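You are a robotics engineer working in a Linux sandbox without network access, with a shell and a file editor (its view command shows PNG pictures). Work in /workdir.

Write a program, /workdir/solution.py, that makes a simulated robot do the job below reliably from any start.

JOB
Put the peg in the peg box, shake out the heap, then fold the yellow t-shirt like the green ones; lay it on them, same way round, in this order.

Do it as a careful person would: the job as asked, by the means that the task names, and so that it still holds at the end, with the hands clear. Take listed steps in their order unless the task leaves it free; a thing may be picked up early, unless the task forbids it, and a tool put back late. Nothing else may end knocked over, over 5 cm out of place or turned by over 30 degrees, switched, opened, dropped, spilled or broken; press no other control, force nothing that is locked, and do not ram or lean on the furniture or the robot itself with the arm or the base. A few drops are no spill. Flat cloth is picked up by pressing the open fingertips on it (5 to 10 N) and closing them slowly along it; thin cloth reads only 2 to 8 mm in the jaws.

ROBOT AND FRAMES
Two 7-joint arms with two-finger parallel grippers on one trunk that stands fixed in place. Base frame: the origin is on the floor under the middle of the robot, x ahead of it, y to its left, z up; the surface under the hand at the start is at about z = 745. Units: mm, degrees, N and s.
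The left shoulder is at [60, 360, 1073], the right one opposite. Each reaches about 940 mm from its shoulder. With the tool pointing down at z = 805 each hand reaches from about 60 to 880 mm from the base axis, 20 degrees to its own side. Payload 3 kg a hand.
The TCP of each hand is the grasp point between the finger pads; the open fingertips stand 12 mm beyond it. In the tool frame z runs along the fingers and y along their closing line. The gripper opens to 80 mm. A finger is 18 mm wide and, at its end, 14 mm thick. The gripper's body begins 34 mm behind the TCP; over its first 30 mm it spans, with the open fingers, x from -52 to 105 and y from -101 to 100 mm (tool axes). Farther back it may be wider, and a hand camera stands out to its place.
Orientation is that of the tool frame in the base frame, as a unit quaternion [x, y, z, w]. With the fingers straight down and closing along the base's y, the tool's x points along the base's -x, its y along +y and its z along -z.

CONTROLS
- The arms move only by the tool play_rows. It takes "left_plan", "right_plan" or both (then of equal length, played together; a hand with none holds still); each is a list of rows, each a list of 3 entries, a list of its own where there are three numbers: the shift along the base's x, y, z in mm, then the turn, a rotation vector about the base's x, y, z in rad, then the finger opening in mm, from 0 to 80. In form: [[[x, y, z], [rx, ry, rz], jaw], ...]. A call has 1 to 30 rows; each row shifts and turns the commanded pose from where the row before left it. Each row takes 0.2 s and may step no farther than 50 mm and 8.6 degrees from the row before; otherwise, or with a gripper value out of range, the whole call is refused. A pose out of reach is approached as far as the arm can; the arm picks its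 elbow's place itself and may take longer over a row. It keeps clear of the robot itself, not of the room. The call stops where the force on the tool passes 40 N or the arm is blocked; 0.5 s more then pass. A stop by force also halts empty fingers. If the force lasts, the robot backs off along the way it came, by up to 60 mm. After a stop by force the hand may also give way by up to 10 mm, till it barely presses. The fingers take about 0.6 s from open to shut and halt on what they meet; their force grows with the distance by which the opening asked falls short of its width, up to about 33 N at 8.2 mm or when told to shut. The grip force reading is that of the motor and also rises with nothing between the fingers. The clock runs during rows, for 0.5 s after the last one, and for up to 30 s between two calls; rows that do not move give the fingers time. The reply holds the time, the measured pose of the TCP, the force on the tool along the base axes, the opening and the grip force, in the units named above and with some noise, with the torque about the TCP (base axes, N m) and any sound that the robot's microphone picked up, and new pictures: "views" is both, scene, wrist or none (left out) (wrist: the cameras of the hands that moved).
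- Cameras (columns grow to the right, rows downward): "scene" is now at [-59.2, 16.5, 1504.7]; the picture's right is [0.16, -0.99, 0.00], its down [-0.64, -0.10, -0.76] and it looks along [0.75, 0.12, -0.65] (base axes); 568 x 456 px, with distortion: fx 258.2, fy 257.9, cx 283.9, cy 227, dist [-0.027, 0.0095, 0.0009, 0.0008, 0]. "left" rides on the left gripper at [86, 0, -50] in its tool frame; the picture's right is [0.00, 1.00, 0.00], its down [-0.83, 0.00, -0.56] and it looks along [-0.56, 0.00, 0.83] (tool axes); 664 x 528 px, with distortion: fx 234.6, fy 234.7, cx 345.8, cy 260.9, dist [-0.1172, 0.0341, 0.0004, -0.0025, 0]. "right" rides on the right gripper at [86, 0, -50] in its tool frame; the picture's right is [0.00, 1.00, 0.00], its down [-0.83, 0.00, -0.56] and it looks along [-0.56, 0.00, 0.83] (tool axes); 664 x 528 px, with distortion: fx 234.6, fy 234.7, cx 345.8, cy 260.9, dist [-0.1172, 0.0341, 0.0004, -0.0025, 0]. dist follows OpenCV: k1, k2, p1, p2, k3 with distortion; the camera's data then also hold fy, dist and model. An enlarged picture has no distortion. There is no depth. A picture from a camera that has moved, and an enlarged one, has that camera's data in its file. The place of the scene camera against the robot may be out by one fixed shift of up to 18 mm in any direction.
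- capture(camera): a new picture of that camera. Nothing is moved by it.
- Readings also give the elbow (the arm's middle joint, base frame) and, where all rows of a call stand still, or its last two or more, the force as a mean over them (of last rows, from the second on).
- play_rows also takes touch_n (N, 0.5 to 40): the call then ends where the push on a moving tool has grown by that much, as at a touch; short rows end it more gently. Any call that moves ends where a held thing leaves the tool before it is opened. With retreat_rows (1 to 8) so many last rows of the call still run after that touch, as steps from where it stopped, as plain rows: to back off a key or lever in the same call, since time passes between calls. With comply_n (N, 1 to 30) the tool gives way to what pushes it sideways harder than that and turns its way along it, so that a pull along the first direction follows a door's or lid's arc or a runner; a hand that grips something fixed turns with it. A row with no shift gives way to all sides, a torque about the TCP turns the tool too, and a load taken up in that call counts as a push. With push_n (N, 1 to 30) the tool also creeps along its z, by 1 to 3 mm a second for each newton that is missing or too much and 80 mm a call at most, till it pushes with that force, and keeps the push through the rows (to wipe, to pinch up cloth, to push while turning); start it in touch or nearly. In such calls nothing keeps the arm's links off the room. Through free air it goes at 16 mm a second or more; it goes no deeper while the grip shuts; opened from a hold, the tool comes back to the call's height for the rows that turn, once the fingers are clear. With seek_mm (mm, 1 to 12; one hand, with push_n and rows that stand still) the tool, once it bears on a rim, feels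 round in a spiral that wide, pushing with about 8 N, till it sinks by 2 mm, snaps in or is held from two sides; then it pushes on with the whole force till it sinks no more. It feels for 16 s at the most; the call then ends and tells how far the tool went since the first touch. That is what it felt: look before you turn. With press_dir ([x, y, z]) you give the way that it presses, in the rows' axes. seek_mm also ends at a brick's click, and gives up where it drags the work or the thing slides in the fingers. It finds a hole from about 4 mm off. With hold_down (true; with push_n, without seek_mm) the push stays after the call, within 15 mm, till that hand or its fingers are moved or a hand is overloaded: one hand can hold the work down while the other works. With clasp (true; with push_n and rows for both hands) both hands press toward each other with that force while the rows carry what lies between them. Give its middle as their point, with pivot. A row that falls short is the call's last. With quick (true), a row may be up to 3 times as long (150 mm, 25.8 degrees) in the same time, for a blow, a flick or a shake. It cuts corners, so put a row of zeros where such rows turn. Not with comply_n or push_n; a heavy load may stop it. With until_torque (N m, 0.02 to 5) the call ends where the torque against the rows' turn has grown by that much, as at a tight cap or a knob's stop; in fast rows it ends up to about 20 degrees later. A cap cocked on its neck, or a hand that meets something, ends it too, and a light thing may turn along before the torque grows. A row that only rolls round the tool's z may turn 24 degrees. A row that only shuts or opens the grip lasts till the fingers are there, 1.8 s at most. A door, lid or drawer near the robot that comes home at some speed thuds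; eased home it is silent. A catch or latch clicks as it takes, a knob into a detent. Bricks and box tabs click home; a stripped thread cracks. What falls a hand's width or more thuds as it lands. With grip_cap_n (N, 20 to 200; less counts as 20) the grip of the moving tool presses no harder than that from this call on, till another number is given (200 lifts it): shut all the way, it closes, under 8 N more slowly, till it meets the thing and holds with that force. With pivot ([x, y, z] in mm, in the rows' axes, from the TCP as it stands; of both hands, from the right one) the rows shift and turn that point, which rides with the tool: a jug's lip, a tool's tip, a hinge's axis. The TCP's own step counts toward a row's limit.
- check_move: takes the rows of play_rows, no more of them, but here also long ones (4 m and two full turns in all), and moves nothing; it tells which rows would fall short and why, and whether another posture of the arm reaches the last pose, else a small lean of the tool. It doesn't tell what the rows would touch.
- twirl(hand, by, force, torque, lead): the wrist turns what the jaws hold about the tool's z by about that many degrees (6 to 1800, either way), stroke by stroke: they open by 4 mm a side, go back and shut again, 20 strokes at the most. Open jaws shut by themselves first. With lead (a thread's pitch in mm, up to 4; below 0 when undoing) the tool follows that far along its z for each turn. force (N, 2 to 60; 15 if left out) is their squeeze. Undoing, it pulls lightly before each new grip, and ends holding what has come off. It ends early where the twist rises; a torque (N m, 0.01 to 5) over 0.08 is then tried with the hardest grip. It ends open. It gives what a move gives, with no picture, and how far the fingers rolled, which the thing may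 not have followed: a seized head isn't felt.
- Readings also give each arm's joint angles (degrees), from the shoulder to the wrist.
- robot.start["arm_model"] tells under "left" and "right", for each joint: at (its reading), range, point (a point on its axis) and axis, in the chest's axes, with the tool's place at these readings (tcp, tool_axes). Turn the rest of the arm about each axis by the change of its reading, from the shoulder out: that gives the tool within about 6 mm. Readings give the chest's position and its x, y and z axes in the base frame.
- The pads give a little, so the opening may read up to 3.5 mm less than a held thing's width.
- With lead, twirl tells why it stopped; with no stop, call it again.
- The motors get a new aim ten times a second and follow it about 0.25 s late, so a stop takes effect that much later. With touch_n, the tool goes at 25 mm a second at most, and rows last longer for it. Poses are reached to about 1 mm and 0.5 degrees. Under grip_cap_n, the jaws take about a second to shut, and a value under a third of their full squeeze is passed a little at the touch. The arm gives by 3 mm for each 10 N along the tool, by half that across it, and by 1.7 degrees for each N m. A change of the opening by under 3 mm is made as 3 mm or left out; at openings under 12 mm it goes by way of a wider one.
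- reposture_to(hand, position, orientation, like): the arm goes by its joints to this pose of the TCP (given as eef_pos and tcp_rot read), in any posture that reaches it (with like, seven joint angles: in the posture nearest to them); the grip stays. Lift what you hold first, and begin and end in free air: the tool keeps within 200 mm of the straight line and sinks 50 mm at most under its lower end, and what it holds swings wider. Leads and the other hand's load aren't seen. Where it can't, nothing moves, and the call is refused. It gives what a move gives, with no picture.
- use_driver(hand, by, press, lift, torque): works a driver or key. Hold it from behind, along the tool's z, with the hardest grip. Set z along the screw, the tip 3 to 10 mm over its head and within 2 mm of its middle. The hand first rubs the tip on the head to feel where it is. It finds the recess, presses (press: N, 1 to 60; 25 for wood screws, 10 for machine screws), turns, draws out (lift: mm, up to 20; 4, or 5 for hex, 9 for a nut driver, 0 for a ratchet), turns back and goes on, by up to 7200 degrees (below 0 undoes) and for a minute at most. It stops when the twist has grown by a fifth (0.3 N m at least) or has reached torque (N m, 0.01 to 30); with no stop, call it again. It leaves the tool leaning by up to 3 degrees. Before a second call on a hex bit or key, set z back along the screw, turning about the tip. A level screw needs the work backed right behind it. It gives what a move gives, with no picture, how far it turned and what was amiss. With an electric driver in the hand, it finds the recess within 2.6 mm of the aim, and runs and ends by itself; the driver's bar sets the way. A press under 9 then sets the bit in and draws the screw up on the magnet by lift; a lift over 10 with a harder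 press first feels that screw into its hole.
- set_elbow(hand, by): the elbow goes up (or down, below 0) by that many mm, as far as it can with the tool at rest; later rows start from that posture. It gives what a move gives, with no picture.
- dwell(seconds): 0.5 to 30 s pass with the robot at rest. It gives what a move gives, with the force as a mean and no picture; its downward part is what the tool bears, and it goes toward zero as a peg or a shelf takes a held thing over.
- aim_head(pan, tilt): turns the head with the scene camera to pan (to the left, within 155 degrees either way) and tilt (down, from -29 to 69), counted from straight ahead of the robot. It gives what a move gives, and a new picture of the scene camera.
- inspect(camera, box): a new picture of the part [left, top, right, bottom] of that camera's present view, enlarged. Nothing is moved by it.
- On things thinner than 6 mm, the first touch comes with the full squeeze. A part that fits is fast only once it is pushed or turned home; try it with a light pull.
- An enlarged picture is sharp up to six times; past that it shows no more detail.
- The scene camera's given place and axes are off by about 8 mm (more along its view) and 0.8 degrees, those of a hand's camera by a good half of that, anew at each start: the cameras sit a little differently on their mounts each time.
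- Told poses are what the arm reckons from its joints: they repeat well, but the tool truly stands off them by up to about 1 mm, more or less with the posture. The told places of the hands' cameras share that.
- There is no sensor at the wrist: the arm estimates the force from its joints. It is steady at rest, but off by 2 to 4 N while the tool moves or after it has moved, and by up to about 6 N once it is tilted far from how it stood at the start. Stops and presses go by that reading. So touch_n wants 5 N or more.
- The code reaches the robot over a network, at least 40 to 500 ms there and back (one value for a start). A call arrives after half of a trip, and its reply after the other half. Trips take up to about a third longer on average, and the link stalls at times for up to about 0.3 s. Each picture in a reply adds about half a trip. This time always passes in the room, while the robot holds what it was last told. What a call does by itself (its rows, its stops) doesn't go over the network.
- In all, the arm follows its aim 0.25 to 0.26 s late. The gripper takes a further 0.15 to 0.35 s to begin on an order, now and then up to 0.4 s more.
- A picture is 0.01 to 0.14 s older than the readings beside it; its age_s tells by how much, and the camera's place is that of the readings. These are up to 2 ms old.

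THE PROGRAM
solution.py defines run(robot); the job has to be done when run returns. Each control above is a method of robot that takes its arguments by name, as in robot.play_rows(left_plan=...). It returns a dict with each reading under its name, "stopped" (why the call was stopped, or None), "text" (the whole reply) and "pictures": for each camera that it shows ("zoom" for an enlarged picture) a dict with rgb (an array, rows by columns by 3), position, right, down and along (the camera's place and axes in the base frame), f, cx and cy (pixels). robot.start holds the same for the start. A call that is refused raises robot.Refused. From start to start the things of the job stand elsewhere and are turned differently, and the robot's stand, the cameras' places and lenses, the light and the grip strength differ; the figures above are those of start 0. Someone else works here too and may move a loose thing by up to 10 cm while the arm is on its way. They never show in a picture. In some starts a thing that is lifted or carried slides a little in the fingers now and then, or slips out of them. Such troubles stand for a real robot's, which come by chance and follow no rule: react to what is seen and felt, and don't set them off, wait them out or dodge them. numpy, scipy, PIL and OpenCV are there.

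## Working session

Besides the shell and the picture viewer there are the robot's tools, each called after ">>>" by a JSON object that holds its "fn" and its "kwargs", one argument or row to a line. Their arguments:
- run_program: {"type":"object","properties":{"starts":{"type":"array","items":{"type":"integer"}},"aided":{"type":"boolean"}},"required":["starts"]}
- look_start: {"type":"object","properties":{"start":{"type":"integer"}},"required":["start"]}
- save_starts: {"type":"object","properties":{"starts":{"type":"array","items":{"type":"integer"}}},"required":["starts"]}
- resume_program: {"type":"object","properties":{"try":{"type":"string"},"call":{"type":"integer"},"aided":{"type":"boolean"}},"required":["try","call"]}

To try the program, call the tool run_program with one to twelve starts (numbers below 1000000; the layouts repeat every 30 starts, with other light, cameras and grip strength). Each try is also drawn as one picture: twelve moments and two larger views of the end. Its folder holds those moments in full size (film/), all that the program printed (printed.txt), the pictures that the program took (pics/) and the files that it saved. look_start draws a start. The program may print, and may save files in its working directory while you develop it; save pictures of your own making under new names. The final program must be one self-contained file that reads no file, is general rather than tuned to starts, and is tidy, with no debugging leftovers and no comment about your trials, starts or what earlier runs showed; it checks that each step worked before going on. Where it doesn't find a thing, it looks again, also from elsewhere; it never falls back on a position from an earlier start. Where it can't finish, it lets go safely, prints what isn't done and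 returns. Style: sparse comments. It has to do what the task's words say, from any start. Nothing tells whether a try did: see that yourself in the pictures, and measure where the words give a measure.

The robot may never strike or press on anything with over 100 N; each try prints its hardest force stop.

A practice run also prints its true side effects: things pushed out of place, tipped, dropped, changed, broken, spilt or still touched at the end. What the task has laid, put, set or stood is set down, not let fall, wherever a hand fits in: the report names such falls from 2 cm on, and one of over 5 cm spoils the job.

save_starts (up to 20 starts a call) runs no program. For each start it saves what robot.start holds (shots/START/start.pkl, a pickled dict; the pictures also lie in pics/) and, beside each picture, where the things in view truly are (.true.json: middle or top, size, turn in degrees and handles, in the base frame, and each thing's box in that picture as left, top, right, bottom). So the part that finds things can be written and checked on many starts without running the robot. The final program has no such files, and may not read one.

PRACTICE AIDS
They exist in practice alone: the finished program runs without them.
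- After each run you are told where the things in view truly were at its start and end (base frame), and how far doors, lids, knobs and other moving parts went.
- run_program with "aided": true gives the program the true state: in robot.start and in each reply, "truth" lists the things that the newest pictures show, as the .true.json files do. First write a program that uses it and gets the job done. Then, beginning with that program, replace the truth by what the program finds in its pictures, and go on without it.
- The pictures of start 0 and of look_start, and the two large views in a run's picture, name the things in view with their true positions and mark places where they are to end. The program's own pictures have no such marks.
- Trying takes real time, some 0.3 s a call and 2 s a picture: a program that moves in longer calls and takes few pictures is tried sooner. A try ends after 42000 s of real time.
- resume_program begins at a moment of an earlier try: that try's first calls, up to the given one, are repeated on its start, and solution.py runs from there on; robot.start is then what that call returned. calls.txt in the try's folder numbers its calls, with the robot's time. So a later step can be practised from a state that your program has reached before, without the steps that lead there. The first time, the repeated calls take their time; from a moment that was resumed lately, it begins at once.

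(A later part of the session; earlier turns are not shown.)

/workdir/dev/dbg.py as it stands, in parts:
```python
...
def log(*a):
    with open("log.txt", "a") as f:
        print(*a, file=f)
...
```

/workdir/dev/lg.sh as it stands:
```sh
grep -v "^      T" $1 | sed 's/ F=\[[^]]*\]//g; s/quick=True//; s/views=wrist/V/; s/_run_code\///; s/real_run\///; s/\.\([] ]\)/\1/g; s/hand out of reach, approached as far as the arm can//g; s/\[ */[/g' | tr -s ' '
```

```bash
cd /workdir; python3 dev/st3.py 032 | sed 's/hand out of reach, approached as far as the arm can/OOR/g; s/stopped in row/stop/g' | cut -c1-300
```

```text
032_start330
   1  => start A=37 F c=9.7 h=33.9
   2 rx l:H2@10+S1@22/4.0 r:S2@19/3.7 <435> h0 => hung A=63 F c=4.7 h=12.8
   3 l:H2@18/3.7 r:S2@16/3.7 <474> => spread A=90 F c=1.1 h=17.1
   4 rx l:H1@67/3.7 r:S2@15/3.4 <384> h1 => hung A=60 F c=6.5 h=15.9
   5 l:H2@22/2.8 r:S2@12+N@17/4.0 <442> => spread A=62 F c=7.4 h=16.8
   6 r:S2@11+N@37/3.4 h2 => hung A=49 F c=5.9 h=14.7
   7 l:S1@9+H2@19/3.4 r:S2@11/3.4 <466> => spread A=56 F c=6.7 h=17.7
   8 r:S2@11/3.7 h0 => hung A=54 F c=4.7 h=13.6
   9 l:H2@18+S1@44/3.7 r:S2@14/3.4 <455> => spread A=95 T c=1.4 h=18.4
   10 rx l:S1@83/3.7 r:H1@17/4.0 <450> => spread A=75 F c=4.2 h=12.9
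   11 r:H1@16/3.7 h1 => hung A=44 F c=5.3 h=16.5
   12 l:N@20+S1@23/4.7 r:H1@20/3.4 <448> => spread A=102 F c=1.7 h=13.3
032_start335
   1  => start A=35 F c=8.9 h=25.9
   2 rx NOPOSE r:N@59/7.6 h1 => hung A=38 F c=4.9 h=13.2
   3 l:H2@40/4.7 r:S1@14+S2@24/3.2 <383> h2 => hung A=52 F c=7.6 h=15.3
   4 l:H1@18+S2@38/4.7 r:S1@13/3.2 <472> => spread A=56 F c=7.8 h=18.0
   5 r:S1@15/3.6 h0 => hung A=60 F c=1.6 h=16.1
   6 l:H1@17+S2@20/3.6 r:S1@16/4.0 <493> => spread A=96 F c=1.1 h=18.5
   7 rx l:S2@74/3.2 r:S1@15/3.6 <419> h1 => hung A=58 F c=2.5 h=13.8
   8 l:H1@14/4.0 r:S1@15/4.0 <488> => spread A=91 F c=1.0 h=17.7
   9 rx l:N@84/2.9 r:H1@21/3.6 <378> h2 => hung A=55 F c=4.6 h=16.1
   10 l:S1@17/4.0 r:H1@36/4.3 <458> => spread A=70 F c=0.8 h=14.8
   11 r:H1@24/2.9 h0 => hung A=54 F c=4.9 h=17.7
032_start339
   1  => start A=35 F c=10.2 h=25.5
   2 rx NOPOSE r:H2@86/5.2 h0 => hung A=40 F c=7.3 h=27.7
   3 NOPOSE r:H1@17+S1@22/2.6 h1 => hung A=51 F c=7.1 h=14.2
   4 l:S1@5/4.1 r:S2@13/5.5 <426> h2 => hung A=56 F c=5.3 h=13.5
   5 l:H2@15+S1@34/3.0 r:S2@15/4.1 <483> => spread A=97 T c=0.8 h=12.7
   6 rx l:S1@70/3.3 r:S2@18/4.1 <423> h0 => hung A=61 F c=1.9 h=16.0
   7 l:S1@9+H2@27/3.3 r:S2@18/3.7 <451> => spread A=57 F c=7.7 h=16.1
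   8 r:S2@11/4.1 h1 => hung A=52 F c=5.5 h=12.4
   9 l:S1@18+H2@26/4.1 r:S2@18/4.1 <470> => spread A=107 F c=7.0 h=4.0
   10 rx l:H1@133/3.3 r:S1@15+N@32/4.1 <392> h2 => hung A=51 F c=6.0 h=14.8
   11 l:H1@25/3.7 r:S1@16/3.7 <488> => spread A=83 F c=1.3 h=15.8
   12 rx NOPOSE r:N@173/2.6 h0 => hung A=37 F c=6.2 h=22.1
032_start344
   1  => start A=35 F c=10.0 h=31.7
   2 rx l:N@11+H1@36/7.5 r:H2@21/3.4 <298> h1 => hung A=58 T c=5.2 h=16.3
   3 l:S2@51/4.9 r:H2@18/3.1 <437> => spread A=79 F c=4.1 h=11.6
   4 r:H2@9/2.6 h2 => hung A=64 F c=6.1 h=16.2
   5 l:S2@19/3.4 r:S1@14/5.5 <430> h0 => hung A=53 T c=4.6 h=15.4
   6 l:S2@19/3.4 r:H2@17/3.1 <446> => spread A=85 F c=1.5 h=14.6
   7 rx l:H1@67/4.2 r:H1@17/3.1 <445> => spread A=86 F c=8.5 h=16.7
   8 r:H1@11/3.1 h1 => hung A=53 F c=3.8 h=16.9
   9 l:S1@63/7.5 r:H1@18/3.4 <467> => spread A=77 F c=4.3 h=13.4
   10 r:H1@12/2.9 h2 => hung A=52 F c=5.9 h=15.8
   11 l:S1@20/3.9 r:H1@18/3.9 <472> => spread A=90 F c=1.0 h=16.7
032_start350
   1  => start A=34 F c=9.2 h=29.0
   2 rx NOPOSE r:N@13+H1@44/7.7 h1 => hung A=28 F c=5.4 h=22.5
   3 NOPOSE r:H2@38/4.7 h2 => hung A=54 F c=4.1 h=13.2
   4 l:S2@15/4.0 r:H2@21/8.5 <462> => spread A=87 F c=1.7 h=18.0
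   5 rx l:N@48/3.6 r:H2@15+H1@17/3.6 <432> h0 => hung A=58 T c=4.3 h=17.0
   6 l:S1@13/4.1 r:H1@18/3.8 <466> => spread A=60 F c=5.1 h=17.3
   7 r:H1@11/4.0 h1 => hung A=48 T c=6.2 h=17.1
   8 l:S1@16/3.8 r:H1@18/2.5 <489> => spread A=92 F c=1.4 h=17.4
   9 rx l:N@46/2.9 r:H1@9/3.1 <421> h2 => hung A=57 T c=5.0 h=16.1
   10 l:N@38/4.0 r:H1@16/4.0 <456> => spread A=79 F c=5.7 h=14.1
   11 r:H1@9/4.0 h0 => hung A=55 T c=5.7 h=15.7
   12 l:S1@50/4.9 r:H1@14/4.0 <469> => spread A=82 T c=1.0 h=12.4
032_start354
   1  => start A=38 F c=8.5 h=25.3
   2 rx NOPOSE r:H2@108/4.9 h0 => hung A=32 F c=9.0 h=33.6
   3 NOPOSE r:S2@16+N@27/4.1 h1 => hung A=42 F c=5.3 h=14.2
   4 l:H2@53/5.3 r:N@83/5.3 <396> h2 => hung A=49 T c=4.0 h=14.3
   5 l:H2@13/3.7 r:S2@4/4.1 <472> => spread A=99 T c=1.0 h=12.3
   6 rx NOPOSE r:N@84/3.2 h0 => hung A=61 T c=4.7 h=17.3
   7 l:H2@18/3.6 r:S2@79/3.7 <461> => spread A=83 T c=3.7 h=13.5
   8 r:S2@49/3.7 h1 => hung A=51 F c=10.0 h=16.8
   9 l:H2@17/2.7 r:S2@9/3.7 <463> => spread A=90 F c=3.8 h=16.0
   10 r:S2@10/3.6 h2 => hung A=65 F c=5.2 h=13.2
   11 l:H2@13/4.1 r:S2@6/3.2 <476> => spread A=88 F c=2.0 h=15.6
   12 rx l:N@75/3.6 r:H1@18/4.2 <422> h0 => hung A=52 F c=7.5 h=14.1
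032_start355
   1  => start A=36 F c=8.8 h=23.6
   2 rx NOPOSE r:H2@105/4.5 h0 => hung A=39 F c=6.8 h=14.3
   3 l:S2@14/3.3 r:H2@36/4.8 <443> => spread A=79 F c=3.7 h=15.6
   4 r:H2@59/2.7 h1 => hung A=46 F c=6.4 h=16.0
   5 l:S2@15/3.9 r:H2@19/2.7 <489> => spread A=92 F c=2.0 h=18.0
   6 rx l:S1@48/3.0 r:H1@15/4.2 <429> h2 => hung A=47 F c=5.4 h=17.0
   7 l:S1@19+N@27/3.9 r:H1@19/3.3 <458> => spread A=57 F c=6.5 h=17.1
   8 r:H1@19/3.9 h0 => hung A=48 F c=7.1 h=16.0
   9 l:S1@17/4.2 r:H1@13/7.5 <473> => spread A=86 F c=1.5 h=15.6
   10 rx NOPOSE r:H1@66/3.6 h1 => hung A=52 F c=4.7 h=15.4
   11 l:S1@31/4.8 r:H1@36/3.3 <444> => spread A=77 F c=4.5 h=11.3
   12 r:H1@37/3.6 h2 => hung A=49 F c=5.4 h=14.8
032_start357
   1  => start A=37 F c=8.3 h=26.2
   2 rx NOPOSE r:H2@123/7.9 h2 => hung A=36 F c=11.0 h=26.4
   3 NOPOSE r:S2@9+S1@35/3.6 h0 => hung A=59 F c=3.6 h=12.6
   4 l:H2@18/3.6 r:S2@11/4.0 <483> => spread A=98 T c=0.7 h=12.7
   5 rx NOPOSE r:H1@193/4.0 h1 => hung A=34 F c=6.6 h=23.3
   6 NOPOSE r:S1@6/7.2 h2 => hung A=47 T c=5.4 h=15.9
   7 l:H1@21/4.0 r:S1@57/3.6 <464> => spread A=83 F c=6.5 h=14.4
   8 r:S1@93/6.8 h0 => hung A=56 F c=6.3 h=17.2
   9 l:H1@20/4.0 r:S1@11/3.2 <492> => spread A=93 F c=1.0 h=18.1
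   10 rx NOPOSE r:N@18/2.5 h1 => hung A=55 F c=6.5 h=17.0
   11 l:H2@18+H1@22/4.3 r:N@13/4.0 <447> => spread A=68 F c=6.9 h=13.4
   12 r:N@8/4.0 h2 => hung A=46 F c=6.0 h=16.3
   13 l:H1@48/3.2 r:N@28/4.0 <456> => spread A=72 F c=5.9 h=12.9
032_start365
   1  => start A=36 F c=10.0 h=24.6
   2 rx l:S2@33/3.6 r:H2@14/2.9 <471> => spread A=90 F c=2.1 h=16.4
   3 rx l:S1@64/3.6 r:H1@15+S2@23/4.6 <424> h0 => hung A=49 F c=3.1 h=16.7
   4 l:S1@20/4.3 r:S2@3/4.3 <460> => spread A=112 F c=8.3 h=2.6
   5 rx l:H1@24/2.9 r:S1@13/3.8 <430> h1 => hung A=63 T c=5.5 h=13.5
   6 l:H1@21/3.6 r:S1@10/3.4 <484> => spread A=101 F c=0.9 h=12.6
   7 rx NOPOSE r:N@125/3.8 h2 => hung A=67 F c=4.4 h=16.0
   8 l:H1@24/3.6 r:S1@11/4.1 <496> => spread A=101 F c=1.1 h=12.6
   9 rx l:H2@66/3.6 r:S1@14/4.3 <387> h0 => hung A=65 F c=5.4 h=14.8
   10 l:H1@18/4.3 r:S1@26/4.1 <462> => spread A=88 F c=1.5 h=15.4
   11 rx l:H2@41/4.3 r:S1@12+H2@44/4.6 <413> h1 => hung A=61 T c=4.2 h=11.5
032_start369
   1  => start A=34 F c=11.6 h=29.7
   2 rx l:N@35/3.5 r:H2@13/3.2 <430> h2 => hung A=81 T c=4.6 h=22.7
   3 l:S2@13/3.8 r:H2@13/2.3 <497> => spread A=95 F c=1.9 h=18.7
   4 rx NOPOSE r:H2@152/0.9 h0 => spread A=93 F c=1.9 h=18.0
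   5 rx NOPOSE r:N@193/5.2 h1 => hung A=36 F c=6.1 h=20.3
   6 NOPOSE r:S1@41/5.2 h2 => hung A=51 F c=7.5 h=12.8
   7 l:S2@27/0.0 => hung A=52 F c=7.0 h=12.8
   8 l:S2@36/4.6 r:S1@6+H2@39/3.8 <404> h0 => hung A=62 F c=7.1 h=14.7
   9 l:S2@11+H1@16/3.8 r:S1@9/3.8 <452> => spread A=54 F c=7.9 h=13.2
   10 r:S1@15/3.8 h1 => hung A=52 F c=6.2 h=11.9
   11 l:S2@10+H1@23/3.8 r:S1@12/3.8 <466> => spread A=104 F c=8.0 h=1.4
   12 rx NOPOSE r:H2@92/4.1 h2 => hung A=47 F c=4.4 h=14.9
032_start380
   1  => start A=37 F c=7.9 h=25.8
   2 rx l:H1@22+N@33/5.2 r:S2@29/3.8 <283> h0 => hung A=53 F c=3.6 h=13.4
   3 l:H2@41/3.5 r:N@27+S2@34/7.3 <419> h1 => hung A=59 F c=5.7 h=16.4
   4 l:H2@21/3.1 r:S2@7/3.1 <482> => spread A=101 T c=1.0 h=12.7
   5 rx NOPOSE r:N@65/4.2 h2 => hung A=55 T c=4.6 h=14.3
   6 l:H1@16/3.8 r:S1@14/3.5 <482> => spread A=68 F c=4.4 h=13.6
   7 r:S1@7/3.1 h0 => hung A=56 F c=6.3 h=13.5
   8 l:S2@16/3.8 r:S1@10+H2@40/3.5 <465> => spread A=119 T c=8.1 h=1.5
   9 rx NOPOSE r:H2@44/3.1 h1 => hung A=63 T c=6.5 h=19.9
   10 l:N@32/3.8 r:H2@15/3.1 <436> => spread A=83 F c=7.1 h=15.5
   11 r:H2@11/3.1 h2 => hung A=72 T c=4.1 h=20.2
   12 l:S2@17/3.1 r:S1@9/6.6 <462> => spread A=113 T c=8.9 h=2.1
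032_start385
   1  => start A=34 F c=8.5 h=24.5
   2 rx NOPOSE r:N@56/3.2 h1 => hung A=44 F c=6.7 h=16.0
   3 l:H2@51/7.0 {draw_out/pinch stop 5 (left hand): the held thing left the tool; the commande} l:H2@35/4.0 r:S2@18+N@34/4.0 <426> h2 => hung A=57 F c=4.9 h=14.8
   4 l:H2@30/2.8 r:S2@13/3.6 <469> => spread A=92 T c=0.8 h=18.7
   5 rx NOPOSE r:N@46/3.6 h0 => hung A=55 T c=4.4 h=17.7
   6 l:H2@15/2.8 r:S2@14/3.8 <489> => spread A=98 T c=0.8 h=20.0
   7 rx l:H1@82/3.6 r:S2@9/4.0 <403> h1 => hung A=56 F c=4.9 h=13.7
   8 l:H2@13/2.8 r:S2@13/3.6 <489> => spread A=100 T c=1.0 h=12.5
   9 rx NOPOSE r:N@25/2.8 h2 => hung A=44 F c=6.6 h=17.0
   10 l:H1@22/3.6 r:N@14/7.0 <447> => spread A=77 F c=6.2 h=18.8
   11 r:N@14/3.6 h0 => hung A=56 F c=5.9 h=16.0
```

```bash
cd /workdir; cat > dev/st4.py <<'E'
import sys,glob,re,ast,numpy as np,math
def loc(p,o,a):
    a=math.radians(a); d=np.subtract(p[:2],o); return np.array([d@[math.sin(a),-math.cos(a)], d@[math.cos(a),math.sin(a)]]).round().astype(int).tolist()
for pat in sys.argv[1:]:
  for f in sorted(glob.glob(f'runs/{pat}*/log.txt')):
    L=open(f).read().split('\n'); T=None; cur=[]
    for l in L:
        if l.startswith('      T'): T=np.array(ast.literal_eval(re.search(r'\[\[.*?\]\]',l).group(0)))
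        if l.startswith('NOTE area'): w=re.findall(r'-?[\d.]+',l); pile=[float(w[6]),float(w[7])]; pw=float(w[8])
        if l.startswith('NOTE folded'):
            g=re.findall(r'\[.*?\]',l); c=ast.literal_eval(g[-1]); o=ast.literal_eval(g[1]); a=float(l.split(g[1])[1].split()[0])
            pull=float(l.split(g[0])[1].split()[0])
            if len(c)==5: cur.append(f"p{pull:.0f} L1={np.mean(c):.0f}")
            if len(c)==10: cur.append(f"L{[int(v) for v in c[:5]]} R{[int(v) for v in c[5:]]} a{a:.0f} n{loc(T[4],o,a)[0]}".replace(', ',','))
        if l.startswith('NOTE packet'):
            g=re.findall(r'\[.*?\]',l); o=ast.literal_eval(g[0]); r=l.split(g[0])[1].split()
            cur.append(f"| P a{r[0]} {r[1]}x{r[2]} s{r[3]} n{loc(T[4],o,float(r[0]))} h{loc((T[0]+T[1])/2,o,float(r[0]))}")
        if l.startswith('NOTE stacked'):
            cur.append('| S '+l[13:].replace(', ',',').replace('.0','')+f" N{T[4][:2].tolist()}")
    print(f[5:17].replace('_start','.'),' '.join(cur))
E
python3 dev/st4.py 026 028_start250 028_start264 028_start245
```

```text
026.216 p0 L1=93 L[92,93,94,94,93] R[94,92,91,93,96] a180 n0 | P a-0.9 184.4x218.7 s2.2 n[-3, 105] h[3, 84] | S [0.5,1.3] 1.5 189.1 215 3.2 [10,5.6,1.6,0.4] N[539, 353]
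026.218 p0 L1=96 L[91,89,89,90,94] R[82,86,93,95,96] a177 n1 | P a-2.5 188.7x215.2 s3.0 n[-14, 92] h[-1, 82] | S [2.2,-0.1] 0.5 192.6 217 2.4 [9.3,6.2,-1.1,2.3] N[489, 404]
026.221 p0 L1=99 L[94,94,98,97,91] R[97,95,97,94,94] a180 n0 | P a0.2 194.4x218.6 s4.2 n[-3, 100] h[11, 80] | S [1.4,-0.9] -0 203.9 211.7 3 [15.5,13.2,-3.8,-1.1] N[483, 371]
026.222 p0 L1=98 L[98,93,93,93,96] R[95,94,94,97,95] a179 n-4 | P a-0.5 190.2x216.7 s4.6 n[8, 98] h[-3, 83] | S [-2.7,-1.9] -3 201.4 220 4 [16,18,1,7] N[501, 394]
026.223 p0 L1=98 L[88,89,93,92,92] R[89,88,90,94,95] a179 n-6 | P a-1.8 183.3x216.8 s2.4 n[2, 102] h[-5, 82] | S [-4.8,2.2] -2.6 187.4 215.1 3.1 [-0,15.2,-1.1,-0.1] N[491, 341]
026.226 p0 L1=97 L[96,93,96,96,97] R[93,94,93,99,100] a180 n0 | P a0.7 193.3x226.4 s3.3 n[-10, 99] h[4, 69] | S [-7.7,-6] -0.7 198.9 214.9 2.9 [2,19.1,-8.2,6.8] N[492, 373]
026.227 p0 L1=96 L[94,91,93,91,92] R[93,91,90,92,93] a180 n2 | P a1.0 182.4x219.1 s2.9 n[-4, 97] h[0, 77] | S [-1.6,-2.7] 1.5 191.4 215 2.9 [7,9,-2,4] N[493, 369]
026.228 p0 L1=94 L[95,95,97,98,97] R[98,96,97,99,98] a179 n10 | P a-0.4 191.8x222.6 s2.1 n[-17, 98] h[-2, 77] | S [3.2,-5.8] 2.5 194.8 210.5 1.1 [14.3,6,-8.3,5.4] N[490, 420]
026.229 p0 L1=99 L[91,91,91,89,90] R[90,90,91,92,85] a177 n-7 | P a-2.6 181.1x218.7 s2.0 n[8, 105] h[-4, 85] | S [1.6,-1.5] 1.4 186.3 219 2.2 [7.2,2,-1.8,3.4] N[498, 374]
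026.231 p0 L1=100 L[99,93,93,92,87] R[96,93,92,93,90] a181 n-1 | P a3.2 183.4x219.2 s7.2 n[6, 99] h[9, 78] | S [-0.5,-4.1] 0.1 191.6 222.3 4.7 [9.4,7.4,-0.9,8.7] N[493, 353]
026.232 p0 L1=89 L[88,87,88,93,95] R[89,88,88,95,96] a179 n9 | P a0.2 186.0x218.9 s3.4 n[-19, 97] h[1, 72] | S [-3.3,1.9] -0.7 187 214.9 4.7 [1.4,8.1,0.5,2] N[493, 385]
026.233 p0 L1=90 L[91,91,92,93,94] R[90,89,93,96,93] a179 n6 | P a2.3 186.6x223.7 s3.9 n[-7, 104] h[7, 71] | S [-4.9,-1.4] -0.5 192.8 213.9 5.2 [2.1,16.9,-3,3.3] N[532, 313]
028.250 p0 L1=97 L[93,93,92,91,88] R[90,90,89,92,90] a180 n4 L[90,91,93,94,87] R[89,90,90,91,90] a180 n8 | P a1.6 191.0x212.6 s7.6 n[25, 104] h[7, 77] | S [-3.2,9.6] -1.3 199.5 225.5 4.4 [10.4,15.7,11.4,-4.3] N[502, 337]
028.264 p31 L1=100 L[91,91,93,94,92] R[92,92,92,93,91] a178 n1 | P a-1.7 187.6x215.6 s0.5 n[-6, 103] h[-6, 88] | S [31.5,11.5] 2.6 184.8 212.7 4.3 [42,-28,12,-12] N[490, 246] | P a-2.0 186.7x214.5 s3.6 n[18, 98] h[-5, 84] | S [-7.5,7.5] 0.4 190.6 212.1 4.4 [-2.4,13.6,2.2,-12] N[475, 288]
028.245 p77 L1=92 L[88,88,92,91,92] R[91,89,89,93,96] a177 n2 | P a-2.4 181.5x223.4 s2.8 n[-14, 99] h[3, 73] | S [-3.9,-16.4] -2 190.2 220 1.3 [3.6,11,-15.1,19.8] N[519, 241]
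```

```bash
cd /workdir && ls dev | head -100 && wc -l dev/p*.py && cat dev/final.sh dev/mk.sh
```

```text
a7.py
base.py
d1.py
d2.py
dbg.py
dur.py
e1.py
e2.py
e3.py
e4.py
e5.py
e6.py
e7.py
e8.py
ed.py
fake.py
final.sh
final_a.py
k1.py
k2.py
k3.py
keep026
keep030
lg.sh
mk.sh
mock.py
mock.sh
notes.sh
old030.py
p1_arms.py
p2_vision.py
p3_peg.py
p4_cloth.py
p4_old.py
p5_fold.py
pv.py
seq.sh
sheet.py
st.py
st2.py
st3.py
st4.py
t1.py
t10.py
t11.py
t12.py
t13.py
t2.py
t3.py
t4.py
t5.py
t6.py
t7.py
t8.py
t9.py
v1.py
v2.py
v3.py
v4.py
v5.py
v6.py
v7.py
v8.py
v9.py
  215 dev/p1_arms.py
  309 dev/p2_vision.py
   69 dev/p3_peg.py
  275 dev/p4_cloth.py
  352 dev/p4_old.py
  218 dev/p5_fold.py
   23 dev/pv.py
 1461 total
cd /workdir; cat dev/p1_arms.py dev/p2_vision.py dev/p3_peg.py dev/p4_cloth.py dev/p5_fold.py | grep -v '^ *note(arms' | python3 -c "
import sys,re
sys.stdout.write(re.sub(r'\n{4,}','\n\n\n',sys.stdin.read()))" > solution.py; python3 -c "import solution"; wc -l solution.py; md5sum solution.py
cd /workdir; cat dev/p1_arms.py dev/p2_vision.py > dev/base.py
cat dev/p1_arms.py dev/p2_vision.py dev/p3_peg.py dev/p4_cloth.py dev/p5_fold.py "$@" > solution.py; python3 -c "import solution"
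```

```bash
cd /workdir && cat dev/p1_arms.py
```

```text
"""Put the peg in its box, shake out the yellow t-shirt, fold it and lay it on the green ones."""
import math

import cv2
import numpy as np
from scipy import ndimage as ndi
from scipy.optimize import least_squares
from scipy.spatial.transform import Rotation as Rot

HANDS = ("left", "right")
SIDE = {"left": 1, "right": -1}
OTHER = {"left": "right", "right": "left"}
SHOULDER = {h: np.array([60.0, 360.0 * SIDE[h], 1073.0]) for h in HANDS}
DOWN = Rot.from_quat([0, 1, 0, 0])
TABLE = 745.0
PILE_TOP, BOX_TOP = TABLE + 42, TABLE + 57
LENGTH, HALF = 423.0, 158.0  # the flat t-shirt's length and half its width
PATIENCE = 800.0  # seconds
TIP = 12.0
SWIVEL = {"left": 0, "right": 22}
UNDERSIDE = np.array([[x, y, -33] for x in (-52, -10, 32) for y in range(-100, 101, 25)]
                     + [[x, y, -33] for x in (60, 85, 105) for y in (-25, 0, 25)])


def unit(v):
    v = np.asarray(v, float)
    return v / max(np.linalg.norm(v), 1e-9)


def dist(a, b):
    return float(np.linalg.norm(np.subtract(a, b)))


def heading(v):
    return math.degrees(math.atan2(v[1], v[0]))


def toward(deg):
    return np.array([math.cos(math.radians(deg)), math.sin(math.radians(deg))])


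def nearest(angle, to, period=360.0):
    return to + (angle - to + period / 2) % period - period / 2


def rotation(pose):
    """A pose is x, y, z, yaw and the lean of the fingertips toward x and y."""
    return Rot.from_rotvec(np.radians([pose[5], -pose[4], 0])) * Rot.from_euler("z", pose[3], degrees=True) * DOWN


def stretch_of(hand, pose):
    """Distance from shoulder to wrist; the arm is straight at 719 mm."""
    z = rotation(pose).apply([0, 0, 1])
    d = pose[:3] - 207 * z - SHOULDER[hand]
    return np.linalg.norm(d - 88 * unit(d - (d @ z) * z))


def pose_at(hand, xy, z, yaw, lean=(0, 0), level=False):
    """The pose, leaned outward or inward as the reach requires; level keeps both fingers at one height."""
    pose = np.array([xy[0], xy[1], z, yaw, lean[0], lean[1]], float)
    out = unit(pose[:2] - SHOULDER[hand][:2])
    if level:
        out = toward(nearest(yaw, heading(out), 180))
    for _ in range(40):
        stretch = stretch_of(hand, pose)
        if 228 < stretch < 706 or np.linalg.norm(pose[4:]) > (30 if level else 52):
            break
        pose[4:] += 2 * out * np.sign(stretch - 500)
    return pose


def tips_at(hand, xy, z, yaw, lean=(0, 0), opening=0, level=False):
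    """The pose with the fingertips at xy and their lowest edge at height z."""
    pose = pose_at(hand, xy, z + TIP, yaw, lean, level)
    x, y, along = rotation(pose).as_matrix().T
    pose[:3] = np.r_[xy, z + 9 * abs(x[2]) + (opening / 2 + 14) * abs(y[2])] - TIP * along
    return pose


def within(hand, xy, reach):
    """The point, drawn toward the shoulder where it lies farther off than that."""
    out = xy - SHOULDER[hand][:2]
    return SHOULDER[hand][:2] + min(reach, np.linalg.norm(out)) * unit(out)


def shifted(pose, xy=(0, 0), z=0):
    return pose + np.r_[xy, z, 0, 0, 0]


def mid_yaw(hand, xy):
    """The middle of the wrist's range."""
    return heading(xy[:2] - SHOULDER[hand][:2]) - 45 * SIDE[hand]


def easy_yaw(hand, xy, yaw, period=180):
    return nearest(yaw, mid_yaw(hand, xy), period)


class Stuck(Exception):
    """The job can't go on."""


class Arms:
    def __init__(self, robot):
        self.robot = robot
        self.last = robot.start
        self.jaw = {h: min(80.0, self.opening(h)) for h in HANDS}
        self.mount = dict.fromkeys(HANDS)
        self.tint = {camera: table_tint(pic) for camera, pic in self.last["pictures"].items()}
        self.arrived = True
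        self.obstacles = {}
        self.misses = 0

    def opening(self, hand):
        return self.last[hand + "_opening"]

    def pose(self, hand):
        p = np.array(self.last[hand + "_eef_pos"], float)
        rot = Rot.from_quat(self.last[hand + "_tcp_rot"])
        z = rot.apply([0, 0, 1])
        lean = unit(z[:2]) * math.degrees(math.acos(np.clip(-z[2], -1, 1)))
        x = Rot.from_rotvec(np.radians([-lean[1], lean[0], 0])).apply(rot.apply([-1, 0, 0]))
        return np.array([*p, easy_yaw(hand, p, heading(x), 360), *lean])

    def picture(self, camera):
        """A picture from the last reply; the place of a hand's camera is corrected."""
        pic = dict(self.last["pictures"][camera], tint=self.tint[camera])
        if camera in HANDS:
            if self.mount[camera] is None and self.opening(camera) > 70:
                self.mount[camera] = mount_error(pic, self.pose(camera), self.opening(camera))
            if self.mount[camera] is not None:
                pic["position"] = pic["position"] + rotation(self.pose(camera)).apply(self.mount[camera])
        return pic

    def look(self, hand, xy, height, yaw=0, first=(), also=None):
        step = {hand: viewpoint(hand, xy, height, yaw), **(also or {})}
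        self.move(*first, step, {"wait": 1}, views="wrist")
        return self.picture(hand)

    def holds(self, hand, least=0.6):
        return self.jaw[hand] == 0 and self.opening(hand) > least

    def tidy(self):
        """Keep the elbows up and a little outward, where the arms pass each other best."""
        for hand, swivel in SWIVEL.items():
            joints = list(self.last[hand + "_joint angles"])
            if abs(swivel - joints[2]) > 12:
                bearing = -SIDE[hand] * heading(self.pose(hand)[:2] - SHOULDER[hand][:2])
                like = [bearing - 0.85 * swivel, float(np.clip(joints[1], -15, 45)), swivel, joints[3], 0, *joints[5:]]
                try:
                    self.last = self.robot.reposture_to(hand=hand, position=self.last[hand + "_eef_pos"],
                                                        orientation=self.last[hand + "_tcp_rot"], like=like)
                except self.robot.Refused:
                    pass

    def raised(self, hand, z):
        pose = self.pose(hand)
        pose[2] = max(pose[2], z)
        return pose

    def floor(self, xy, margin=0):
        """The height of the table, or of what stands on it."""
        z = np.full(np.shape(xy)[:-1], TABLE)
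        for rect, top in self.obstacles.values():
            z = np.where(rect.covers(xy, margin), np.maximum(z, top), z)
        return z

    def sunk(self, pose):
        """By how much the gripper's body or its camera would be too low."""
        pts = pose[:3] + rotation(pose).apply(UNDERSIDE)
        return max(0, (np.maximum(self.floor(pts[:, :2], 10) + 2, TABLE + 9) - pts[:, 2]).max())

    def feasible(self, hand, pose):
        pose = pose_at(hand, pose, pose[2], pose[3], pose[4:])
        return shifted(pose, z=self.sunk(pose))

    def move(self, *steps, speed=80.0, **options):
        """Each step maps hands to poses; it may also hold 'jaw', 'speed' and 'wait'."""
        hands = [h for h in HANDS if any(h in s or h in s.get("jaw", {}) for s in steps)]
        now = {h: self.pose(h) for h in hands}
        plans = {h: [] for h in hands}
        for step in steps:
            self.jaw.update(step.get("jaw", {}))
            goal = {h: self.feasible(h, step[h]) if h in step else now[h] for h in hands}
            v = step.get("speed", speed)
            n = step.get("wait", 1)
            for h in hands:
                d = goal[h] - now[h]
                turn = abs(d[3]) + np.linalg.norm(d[4:]) * 1.5
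                n = max(n, math.ceil(np.linalg.norm(d[:3]) / v), math.ceil(turn / (18 if v > 48 else 8)))
            for h in hands:
                way = list(np.linspace(now[h], goal[h], n + 1))
                if v <= 48:
                    way[1:-1] = [self.feasible(h, pose) for pose in way[1:-1]]
                for a, b in zip(way, way[1:]):
                    turn = (rotation(b) * rotation(a).inv()).as_rotvec()
                    plans[h].append([(b - a)[:3].tolist(), np.round(turn, 9).tolist(), float(self.jaw[h])])
            now = goal
        self.play(plans, **options)
        self.arrived = all(dist(self.pose(h)[:3], now[h][:3]) < 12 for h in hands)
        return self.arrived

    def play(self, plans, views=None, **options):
        n = len(next(iter(plans.values())))
        for i in range(0, n, 30):
            call = {h + "_plan": rows[i:i + 30] for h, rows in plans.items()}
            if any(np.linalg.norm(r[0]) > 49.5 or np.linalg.norm(r[1]) > 0.148 for rows in call.values() for r in rows):
                call["quick"] = True
            if views:
                call["views"] = views
            self.last = self.robot.play_rows(**call, **options)
            if self.last["stopped"] or "out of reach" in self.last["text"]:
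                break
```

```bash
cd /workdir && cat dev/p5_fold.py
```

```text
def fold_side(arms, cloth, frame, side, half, pull):
    """Fold one side in along a line that far from the middle, after pulling the shirt toward that side.
    The left hand takes the sleeve, the right one the end of the hem."""
    out, yaw, inset = side * frame.u, frame.angle - 180, 4 * min(arms.misses, 3)
    waist = frame.at(0, 35 - LENGTH)
    spot = {"left": sleeve_tip(cloth, frame, side) - (12 + 2 * inset) * out - 6 * frame.v,
            "right": waist + (cloth.edge(waist, out) - 6 - inset) * out}
    spots = {h: (spot[h], yaw, (0, 0)) for h in HANDS}
    # A finger that closes outward takes the cloth from farther in.
    gathered = {"left": 20 if side > 0 else 37, "right": 19}
    radius = {h: (spot[h] - frame.origin) @ out - half - gathered[h] for h in HANDS}
    if side < 0:
        spots["left"] = spot["left"] - 4 * out, yaw - 60, 12 * toward(yaw - 60)
        arms.move({"left": pose_at("left", frame.at(60, -105), TABLE + 130, yaw - 60),
                   "right": pose_at("right", spot["right"], TABLE + 100, yaw)})
    if not pinch(arms, spots):
        return False
    yaws = {h: arms.pose(h)[3] for h in HANDS}

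    def on_arc(hand, angle, lean=0):
        c, s = toward(angle)
        xy = spot[hand] + (pull + radius[hand] * (c - 1)) * out
        return tips_at(hand, xy, TABLE + 3 + 0.8 * radius[hand] * s + angle / 16, yaws[hand], lean * out)

    steps = [{"left": on_arc("left", a, 30 - a / 12) if side < 0 else on_arc("left", min(a, 140), -min(a / 6, 24)),
              "right": on_arc("right", a)} for a in (50, 80, 110, 140, 162, 180)]
    if pull:
        steps[:1] = [{h: shifted(on_arc(h, 25 if h == "left" else 55), by * out) for h in HANDS} for by in (-pull, 18)]
    arms.move(*steps, speed=45)
    if side > 0 and arms.arrived:
        let_go(arms, {"right": -out}, 30)
        arms.move({"right": pose_at("right", (540, arms.pose("right")[1] - 400), TABLE + 240, yaw), "speed": 110},
                  {"left": on_arc("left", 160, 5), "speed": 45}, {"left": on_arc("left", 180, 20), "speed": 45})
    put_down(arms, -out)
    return True


def lift_shoulders(arms, cloth, ahead, gap):
    """Take the shoulders beside the collar and try the grip with a small lift."""
    misses = arms.misses
    lines = {h: ahead.at(-SIDE[h] * (gap - 4) / 2, 80) for h in HANDS}
    back = {h: np.clip(cloth.edge(lines[h], -ahead.v), 55, 78) - 14 - 5 * min(misses, 3) for h in HANDS}
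    if pinch(arms, spots_abreast({h: lines[h] - back[h] * ahead.v for h in HANDS}, 5), least=1.6):
        raised = arms.move(abreast(ahead, 20, TABLE + 20, gap, 5), abreast(ahead, 28, TABLE + 70, gap), speed=45)
        if raised and all(arms.holds(h, 1.3) for h in HANDS):
            return True
        arms.move(abreast(ahead, 8, TABLE + 8, gap), speed=45)
        arms.misses = misses + 1
    put_down(arms, -ahead.v)
    return False


def fold_length(arms, cloth, frame):
    """Fold the shoulders over onto the hem."""
    ahead, gap = Frame(frame.origin, frame.angle - 180), 144
    if not lift_shoulders(arms, cloth, ahead, gap):
        return False
    # Lifting the shoulders draws the hem nearer, to where both hands can take it later.
    aside = {h: ahead.at(-SIDE[h] * gap / 2, LENGTH)[1] - SHOULDER[h][1] for h in HANDS}
    reach = min(SHOULDER[h][0] + math.sqrt(728 ** 2 - aside[h] ** 2) for h in HANDS)
    slide = np.clip(ahead.at(0, LENGTH)[0] - reach, 0, 120)
    hem = LENGTH - slide
    rise = abreast(ahead, 20 + max(0, 40 - 2 * slide), TABLE + max(90, 55 + 1.27 * slide), gap)
    if arms.move(rise, abreast(ahead, hem - 280, TABLE + 150, gap), abreast(ahead, hem - 170, TABLE + 165, gap), speed=45, views="wrist"):
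        seen = Cloth(arms.picture("right"), ahead.at(0, hem))
        found = hem - 100 + np.median([seen.edge(ahead.at(u, hem - 100), ahead.v) for u in (-60, -30, 0, 30, 60)])
        note(arms, "hem", slide, hem, found)
        over = Frame(ahead.at(3, found if abs(found - hem) < 70 else hem), ahead.angle)
        way = ((-107, 135, -4), (-54, 90, -8), (-31, 50, -11), (-24, 20, -13))
        if arms.move(*(abreast(over, v, TABLE + z, gap, pitch) for v, z, pitch in way), speed=45):
            # The fingers stroke the collar flat as they leave.
            let_go(arms, dict.fromkeys(HANDS, ahead.v), 32, 40, -3)
    put_down(arms, ahead.v)
    return True


def fold(arms, area, cloth, frame, pile):
    """Fold the flat shirt to the pile's size. Gives its outline, and whether each fold came out straight."""
    half, excess, done = pile.width / 2 - 3, 0, []
    # The left hand must reach the right sleeve afterwards.
    short = dist(frame.at(-235, -105), SHOULDER["left"][:2]) - 815
    pull = min(short, area.left - 183 - frame.origin[1], 120)
    for _ in range(12):
        side = -1 if done else 1
        pull = pull if side > 0 and pull > 15 else 0
        if len(done) == 2:
            if fold_length(arms, cloth, frame):
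                return view_cloth(arms, frame.at(0, -0.6 * LENGTH), TABLE + 10), True
        elif fold_side(arms, cloth, frame, side, half - excess / 2, pull):
            done.append(side)
            frame = Frame(frame.at(side * 8 + pull, 0), frame.angle)
        put_down(arms)
        cloth = view_cloth(arms, frame.at(0, -LENGTH / 2))
        frame, misfit = fit_shirt(cloth, frame, done)
        creases = np.array([cloth.edge(frame.at(0, v), s * frame.u) for s in done for v in (-60, -130, -210, -300, -400)])
        note(arms, "folded", done, pull, frame.origin, frame.angle, misfit, creases)
        if misfit > 10 or (np.abs(creases - half - 8) > 23).any() or arms.misses > 3:
            break
        excess = creases.mean() - half - 4 if done else 0
    return cloth, False


def view_pile(arms, about):
    for shift in ((0, 0), (0, 0), (60, -120), (0, 240), (-150, -120)):
        about = np.add(about, shift)
        pile = find_pile(arms.look("left", about, 400, also={"right": rest("right"), "jaw": {"left": 80}}))
        if pile and pile.whole and pile.mark is not None:
            arms.obstacles["pile"] = pile, PILE_TOP
            return pile
        about = pile.centre if pile else about
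    raise Stuck("the green t-shirts can't be seen")


def is_neat(packet, pile):
    return (packet.front_up and packet.stray < 15
            and -18 < packet.width - pile.width < 27 and -18 < packet.length - pile.length < 27)


def carry(arms, area, packet, there):
    """Take the folded shirt by its collar end, let it hang, and lay it down from its fold on, with its middle there."""
    here, gap = packet.frame, 140
    lines = {h: here.at(-SIDE[h] * gap / 2, 0) for h in HANDS}
    # The grip must reach the hem, which lies hidden under the shoulders; the far fingers stand on the table.
    edge = np.mean([packet.cloth.edge(lines[h], here.v) for h in HANDS])
    grip = np.clip(0.43 * LENGTH - packet.length / 2, edge - 35, edge - 20)
    opening = round(2 * (edge - grip)) + 10
    if not pinch(arms, spots_abreast({h: lines[h] + grip * here.v for h in HANDS}, -10, area), opening, 2):
        put_down(arms, opening=opening)
        return False
    note(arms, "grip")
    gap += 4
    drop, end = grip + packet.length / 2 - 16, grip - 5
    low, top = arms.floor(here.origin), arms.floor(there.origin)
    hanging = abreast(here, grip - 130, PILE_TOP + drop + 60, gap)
    if arms.move(abreast(here, grip - 20, low + 90, gap), abreast(here, grip - 110, low + drop + 10, gap), hanging, speed=45):
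        note(arms, "lifted")
        arc = ((1.05, 1.0), (0.75, 0.85), (0.45, 0.6), (0.2, 0.3), (0.07, 0.1), (0, 0))
        way = [(end - drop - 10, PILE_TOP + drop + 50)] * 2 + [(end - back * drop, top + 12 + up * drop) for back, up in arc]
        for splay in (4, 9, 14):
            laid = arms.move(*(abreast(there, v, z, gap, splay=splay) for v, z in way), speed=45)
            if laid or not all(map(arms.holds, HANDS)):
                break
        if min(arms.pose(h)[2] for h in HANDS) > top + 80:
            arms.move(hanging, speed=45)
    put_down(arms, there.v, opening)
    return True


def stack(arms, area, cloth, pile):
    """Lay the folded shirt on the pile. Gives its outline, and whether it lies there neatly."""
    packet = Packet(cloth)
    home = packet.frame
    for _ in range(5):
        note(arms, "packet", packet.frame.origin, packet.frame.angle, packet.width, packet.length, packet.stray, packet.front_up)
        if not is_neat(packet, pile):
            break
        pile = view_pile(arms, pile.centre)
        if carry(arms, area, packet, pile.frame()):
            first = [{h: arms.raised(h, PILE_TOP + 120) for h in HANDS}]
            pic = arms.look("left", pile.centre, 400, first=first, also={"right": rest("right"), "jaw": dict.fromkeys(HANDS, 80)})
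            cloth = Cloth(pic, pile.centre, PILE_TOP + 10)
            if cloth.area > 8000:
                packet = Packet(cloth)
                u, v = pile.frame().local(cloth.pts)
                beyond = np.r_[u.max(), -u.min(), v.max(), -v.min()] - np.repeat([pile.width, pile.length], 2) / 2
                note(arms, "stacked", pile.frame().local(packet.frame.origin), packet.frame.angle - pile.frame().angle, packet.width, packet.length, packet.stray, beyond)
                bare = pile.covers(cloth.plan.points(ndi.binary_opening(cloth.plan.green())), 110).sum() * cloth.plan.cell ** 2
                note(arms, "bare", bare)
                if is_neat(packet, pile) and np.abs(beyond - 2).max() < 21 and bare < 7000:
                    return cloth, True
                arms.tidy()
                if pile.covers(packet.frame.origin, 60) and not (is_neat(packet, pile) and carry(arms, area, packet, home)):
                    break
        cloth = view_cloth(arms, home.origin, TABLE + 10)
        packet = Packet(cloth)
    return cloth, False


def do_job(arms, todo):
    pics = {camera: arms.picture(camera) for camera in (*HANDS, "scene")}
    box = find_box(pics["left"]) or find_box(pics["scene"])
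    box = stow_peg(arms, box.centre if box else arms.pose("left")[:2])
    arms.obstacles["box"] = box, BOX_TOP
    todo.pop(0)

    pile = find_pile(arms.picture("left")) or find_pile(pics["scene"])
    pile = view_pile(arms, pile.centre if pile else box.centre)
    area = Area(table_corner(arms.picture("left"), pics["scene"])[0], table_corner(pics["right"], pics["scene"])[1], box, pile)
    note(arms, "area", area.near, area.left, area.middle, area.collar, pile.centre, pile.width, pile.length)
    heap = Cloth(arms.picture("right"), area.middle + (120, -80), TABLE + 40)
    for _ in range(4):
        heap = view_cloth(arms, heap.pts.mean(0) if heap.area > 5000 else area.middle, TABLE + 25, 380)
        if open_heap(arms, area, heap):
            break
    cloth = view_cloth(arms, area.middle)
    for _ in range(4):
        cloth, frame = flatten(arms, area, cloth)
        del todo[:-2]
        cloth, folded = fold(arms, area, cloth, frame, pile)
        if folded:
            cloth, stacked = stack(arms, area, cloth, pile)
            if stacked:
                todo.clear()
                return
        note(arms, "again")
    raise Stuck("the t-shirt doesn't come out neat")


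def run(robot):
    arms = Arms(robot)
    todo = ["put the peg in its box", "shake out the heap", "fold the t-shirt", "lay it on the green ones"]
    try:
        do_job(arms, todo)
    except (Stuck, robot.Refused) as reason:
        put_down(arms)
        print(f"Not done: {', '.join(todo)} ({reason}).")
```

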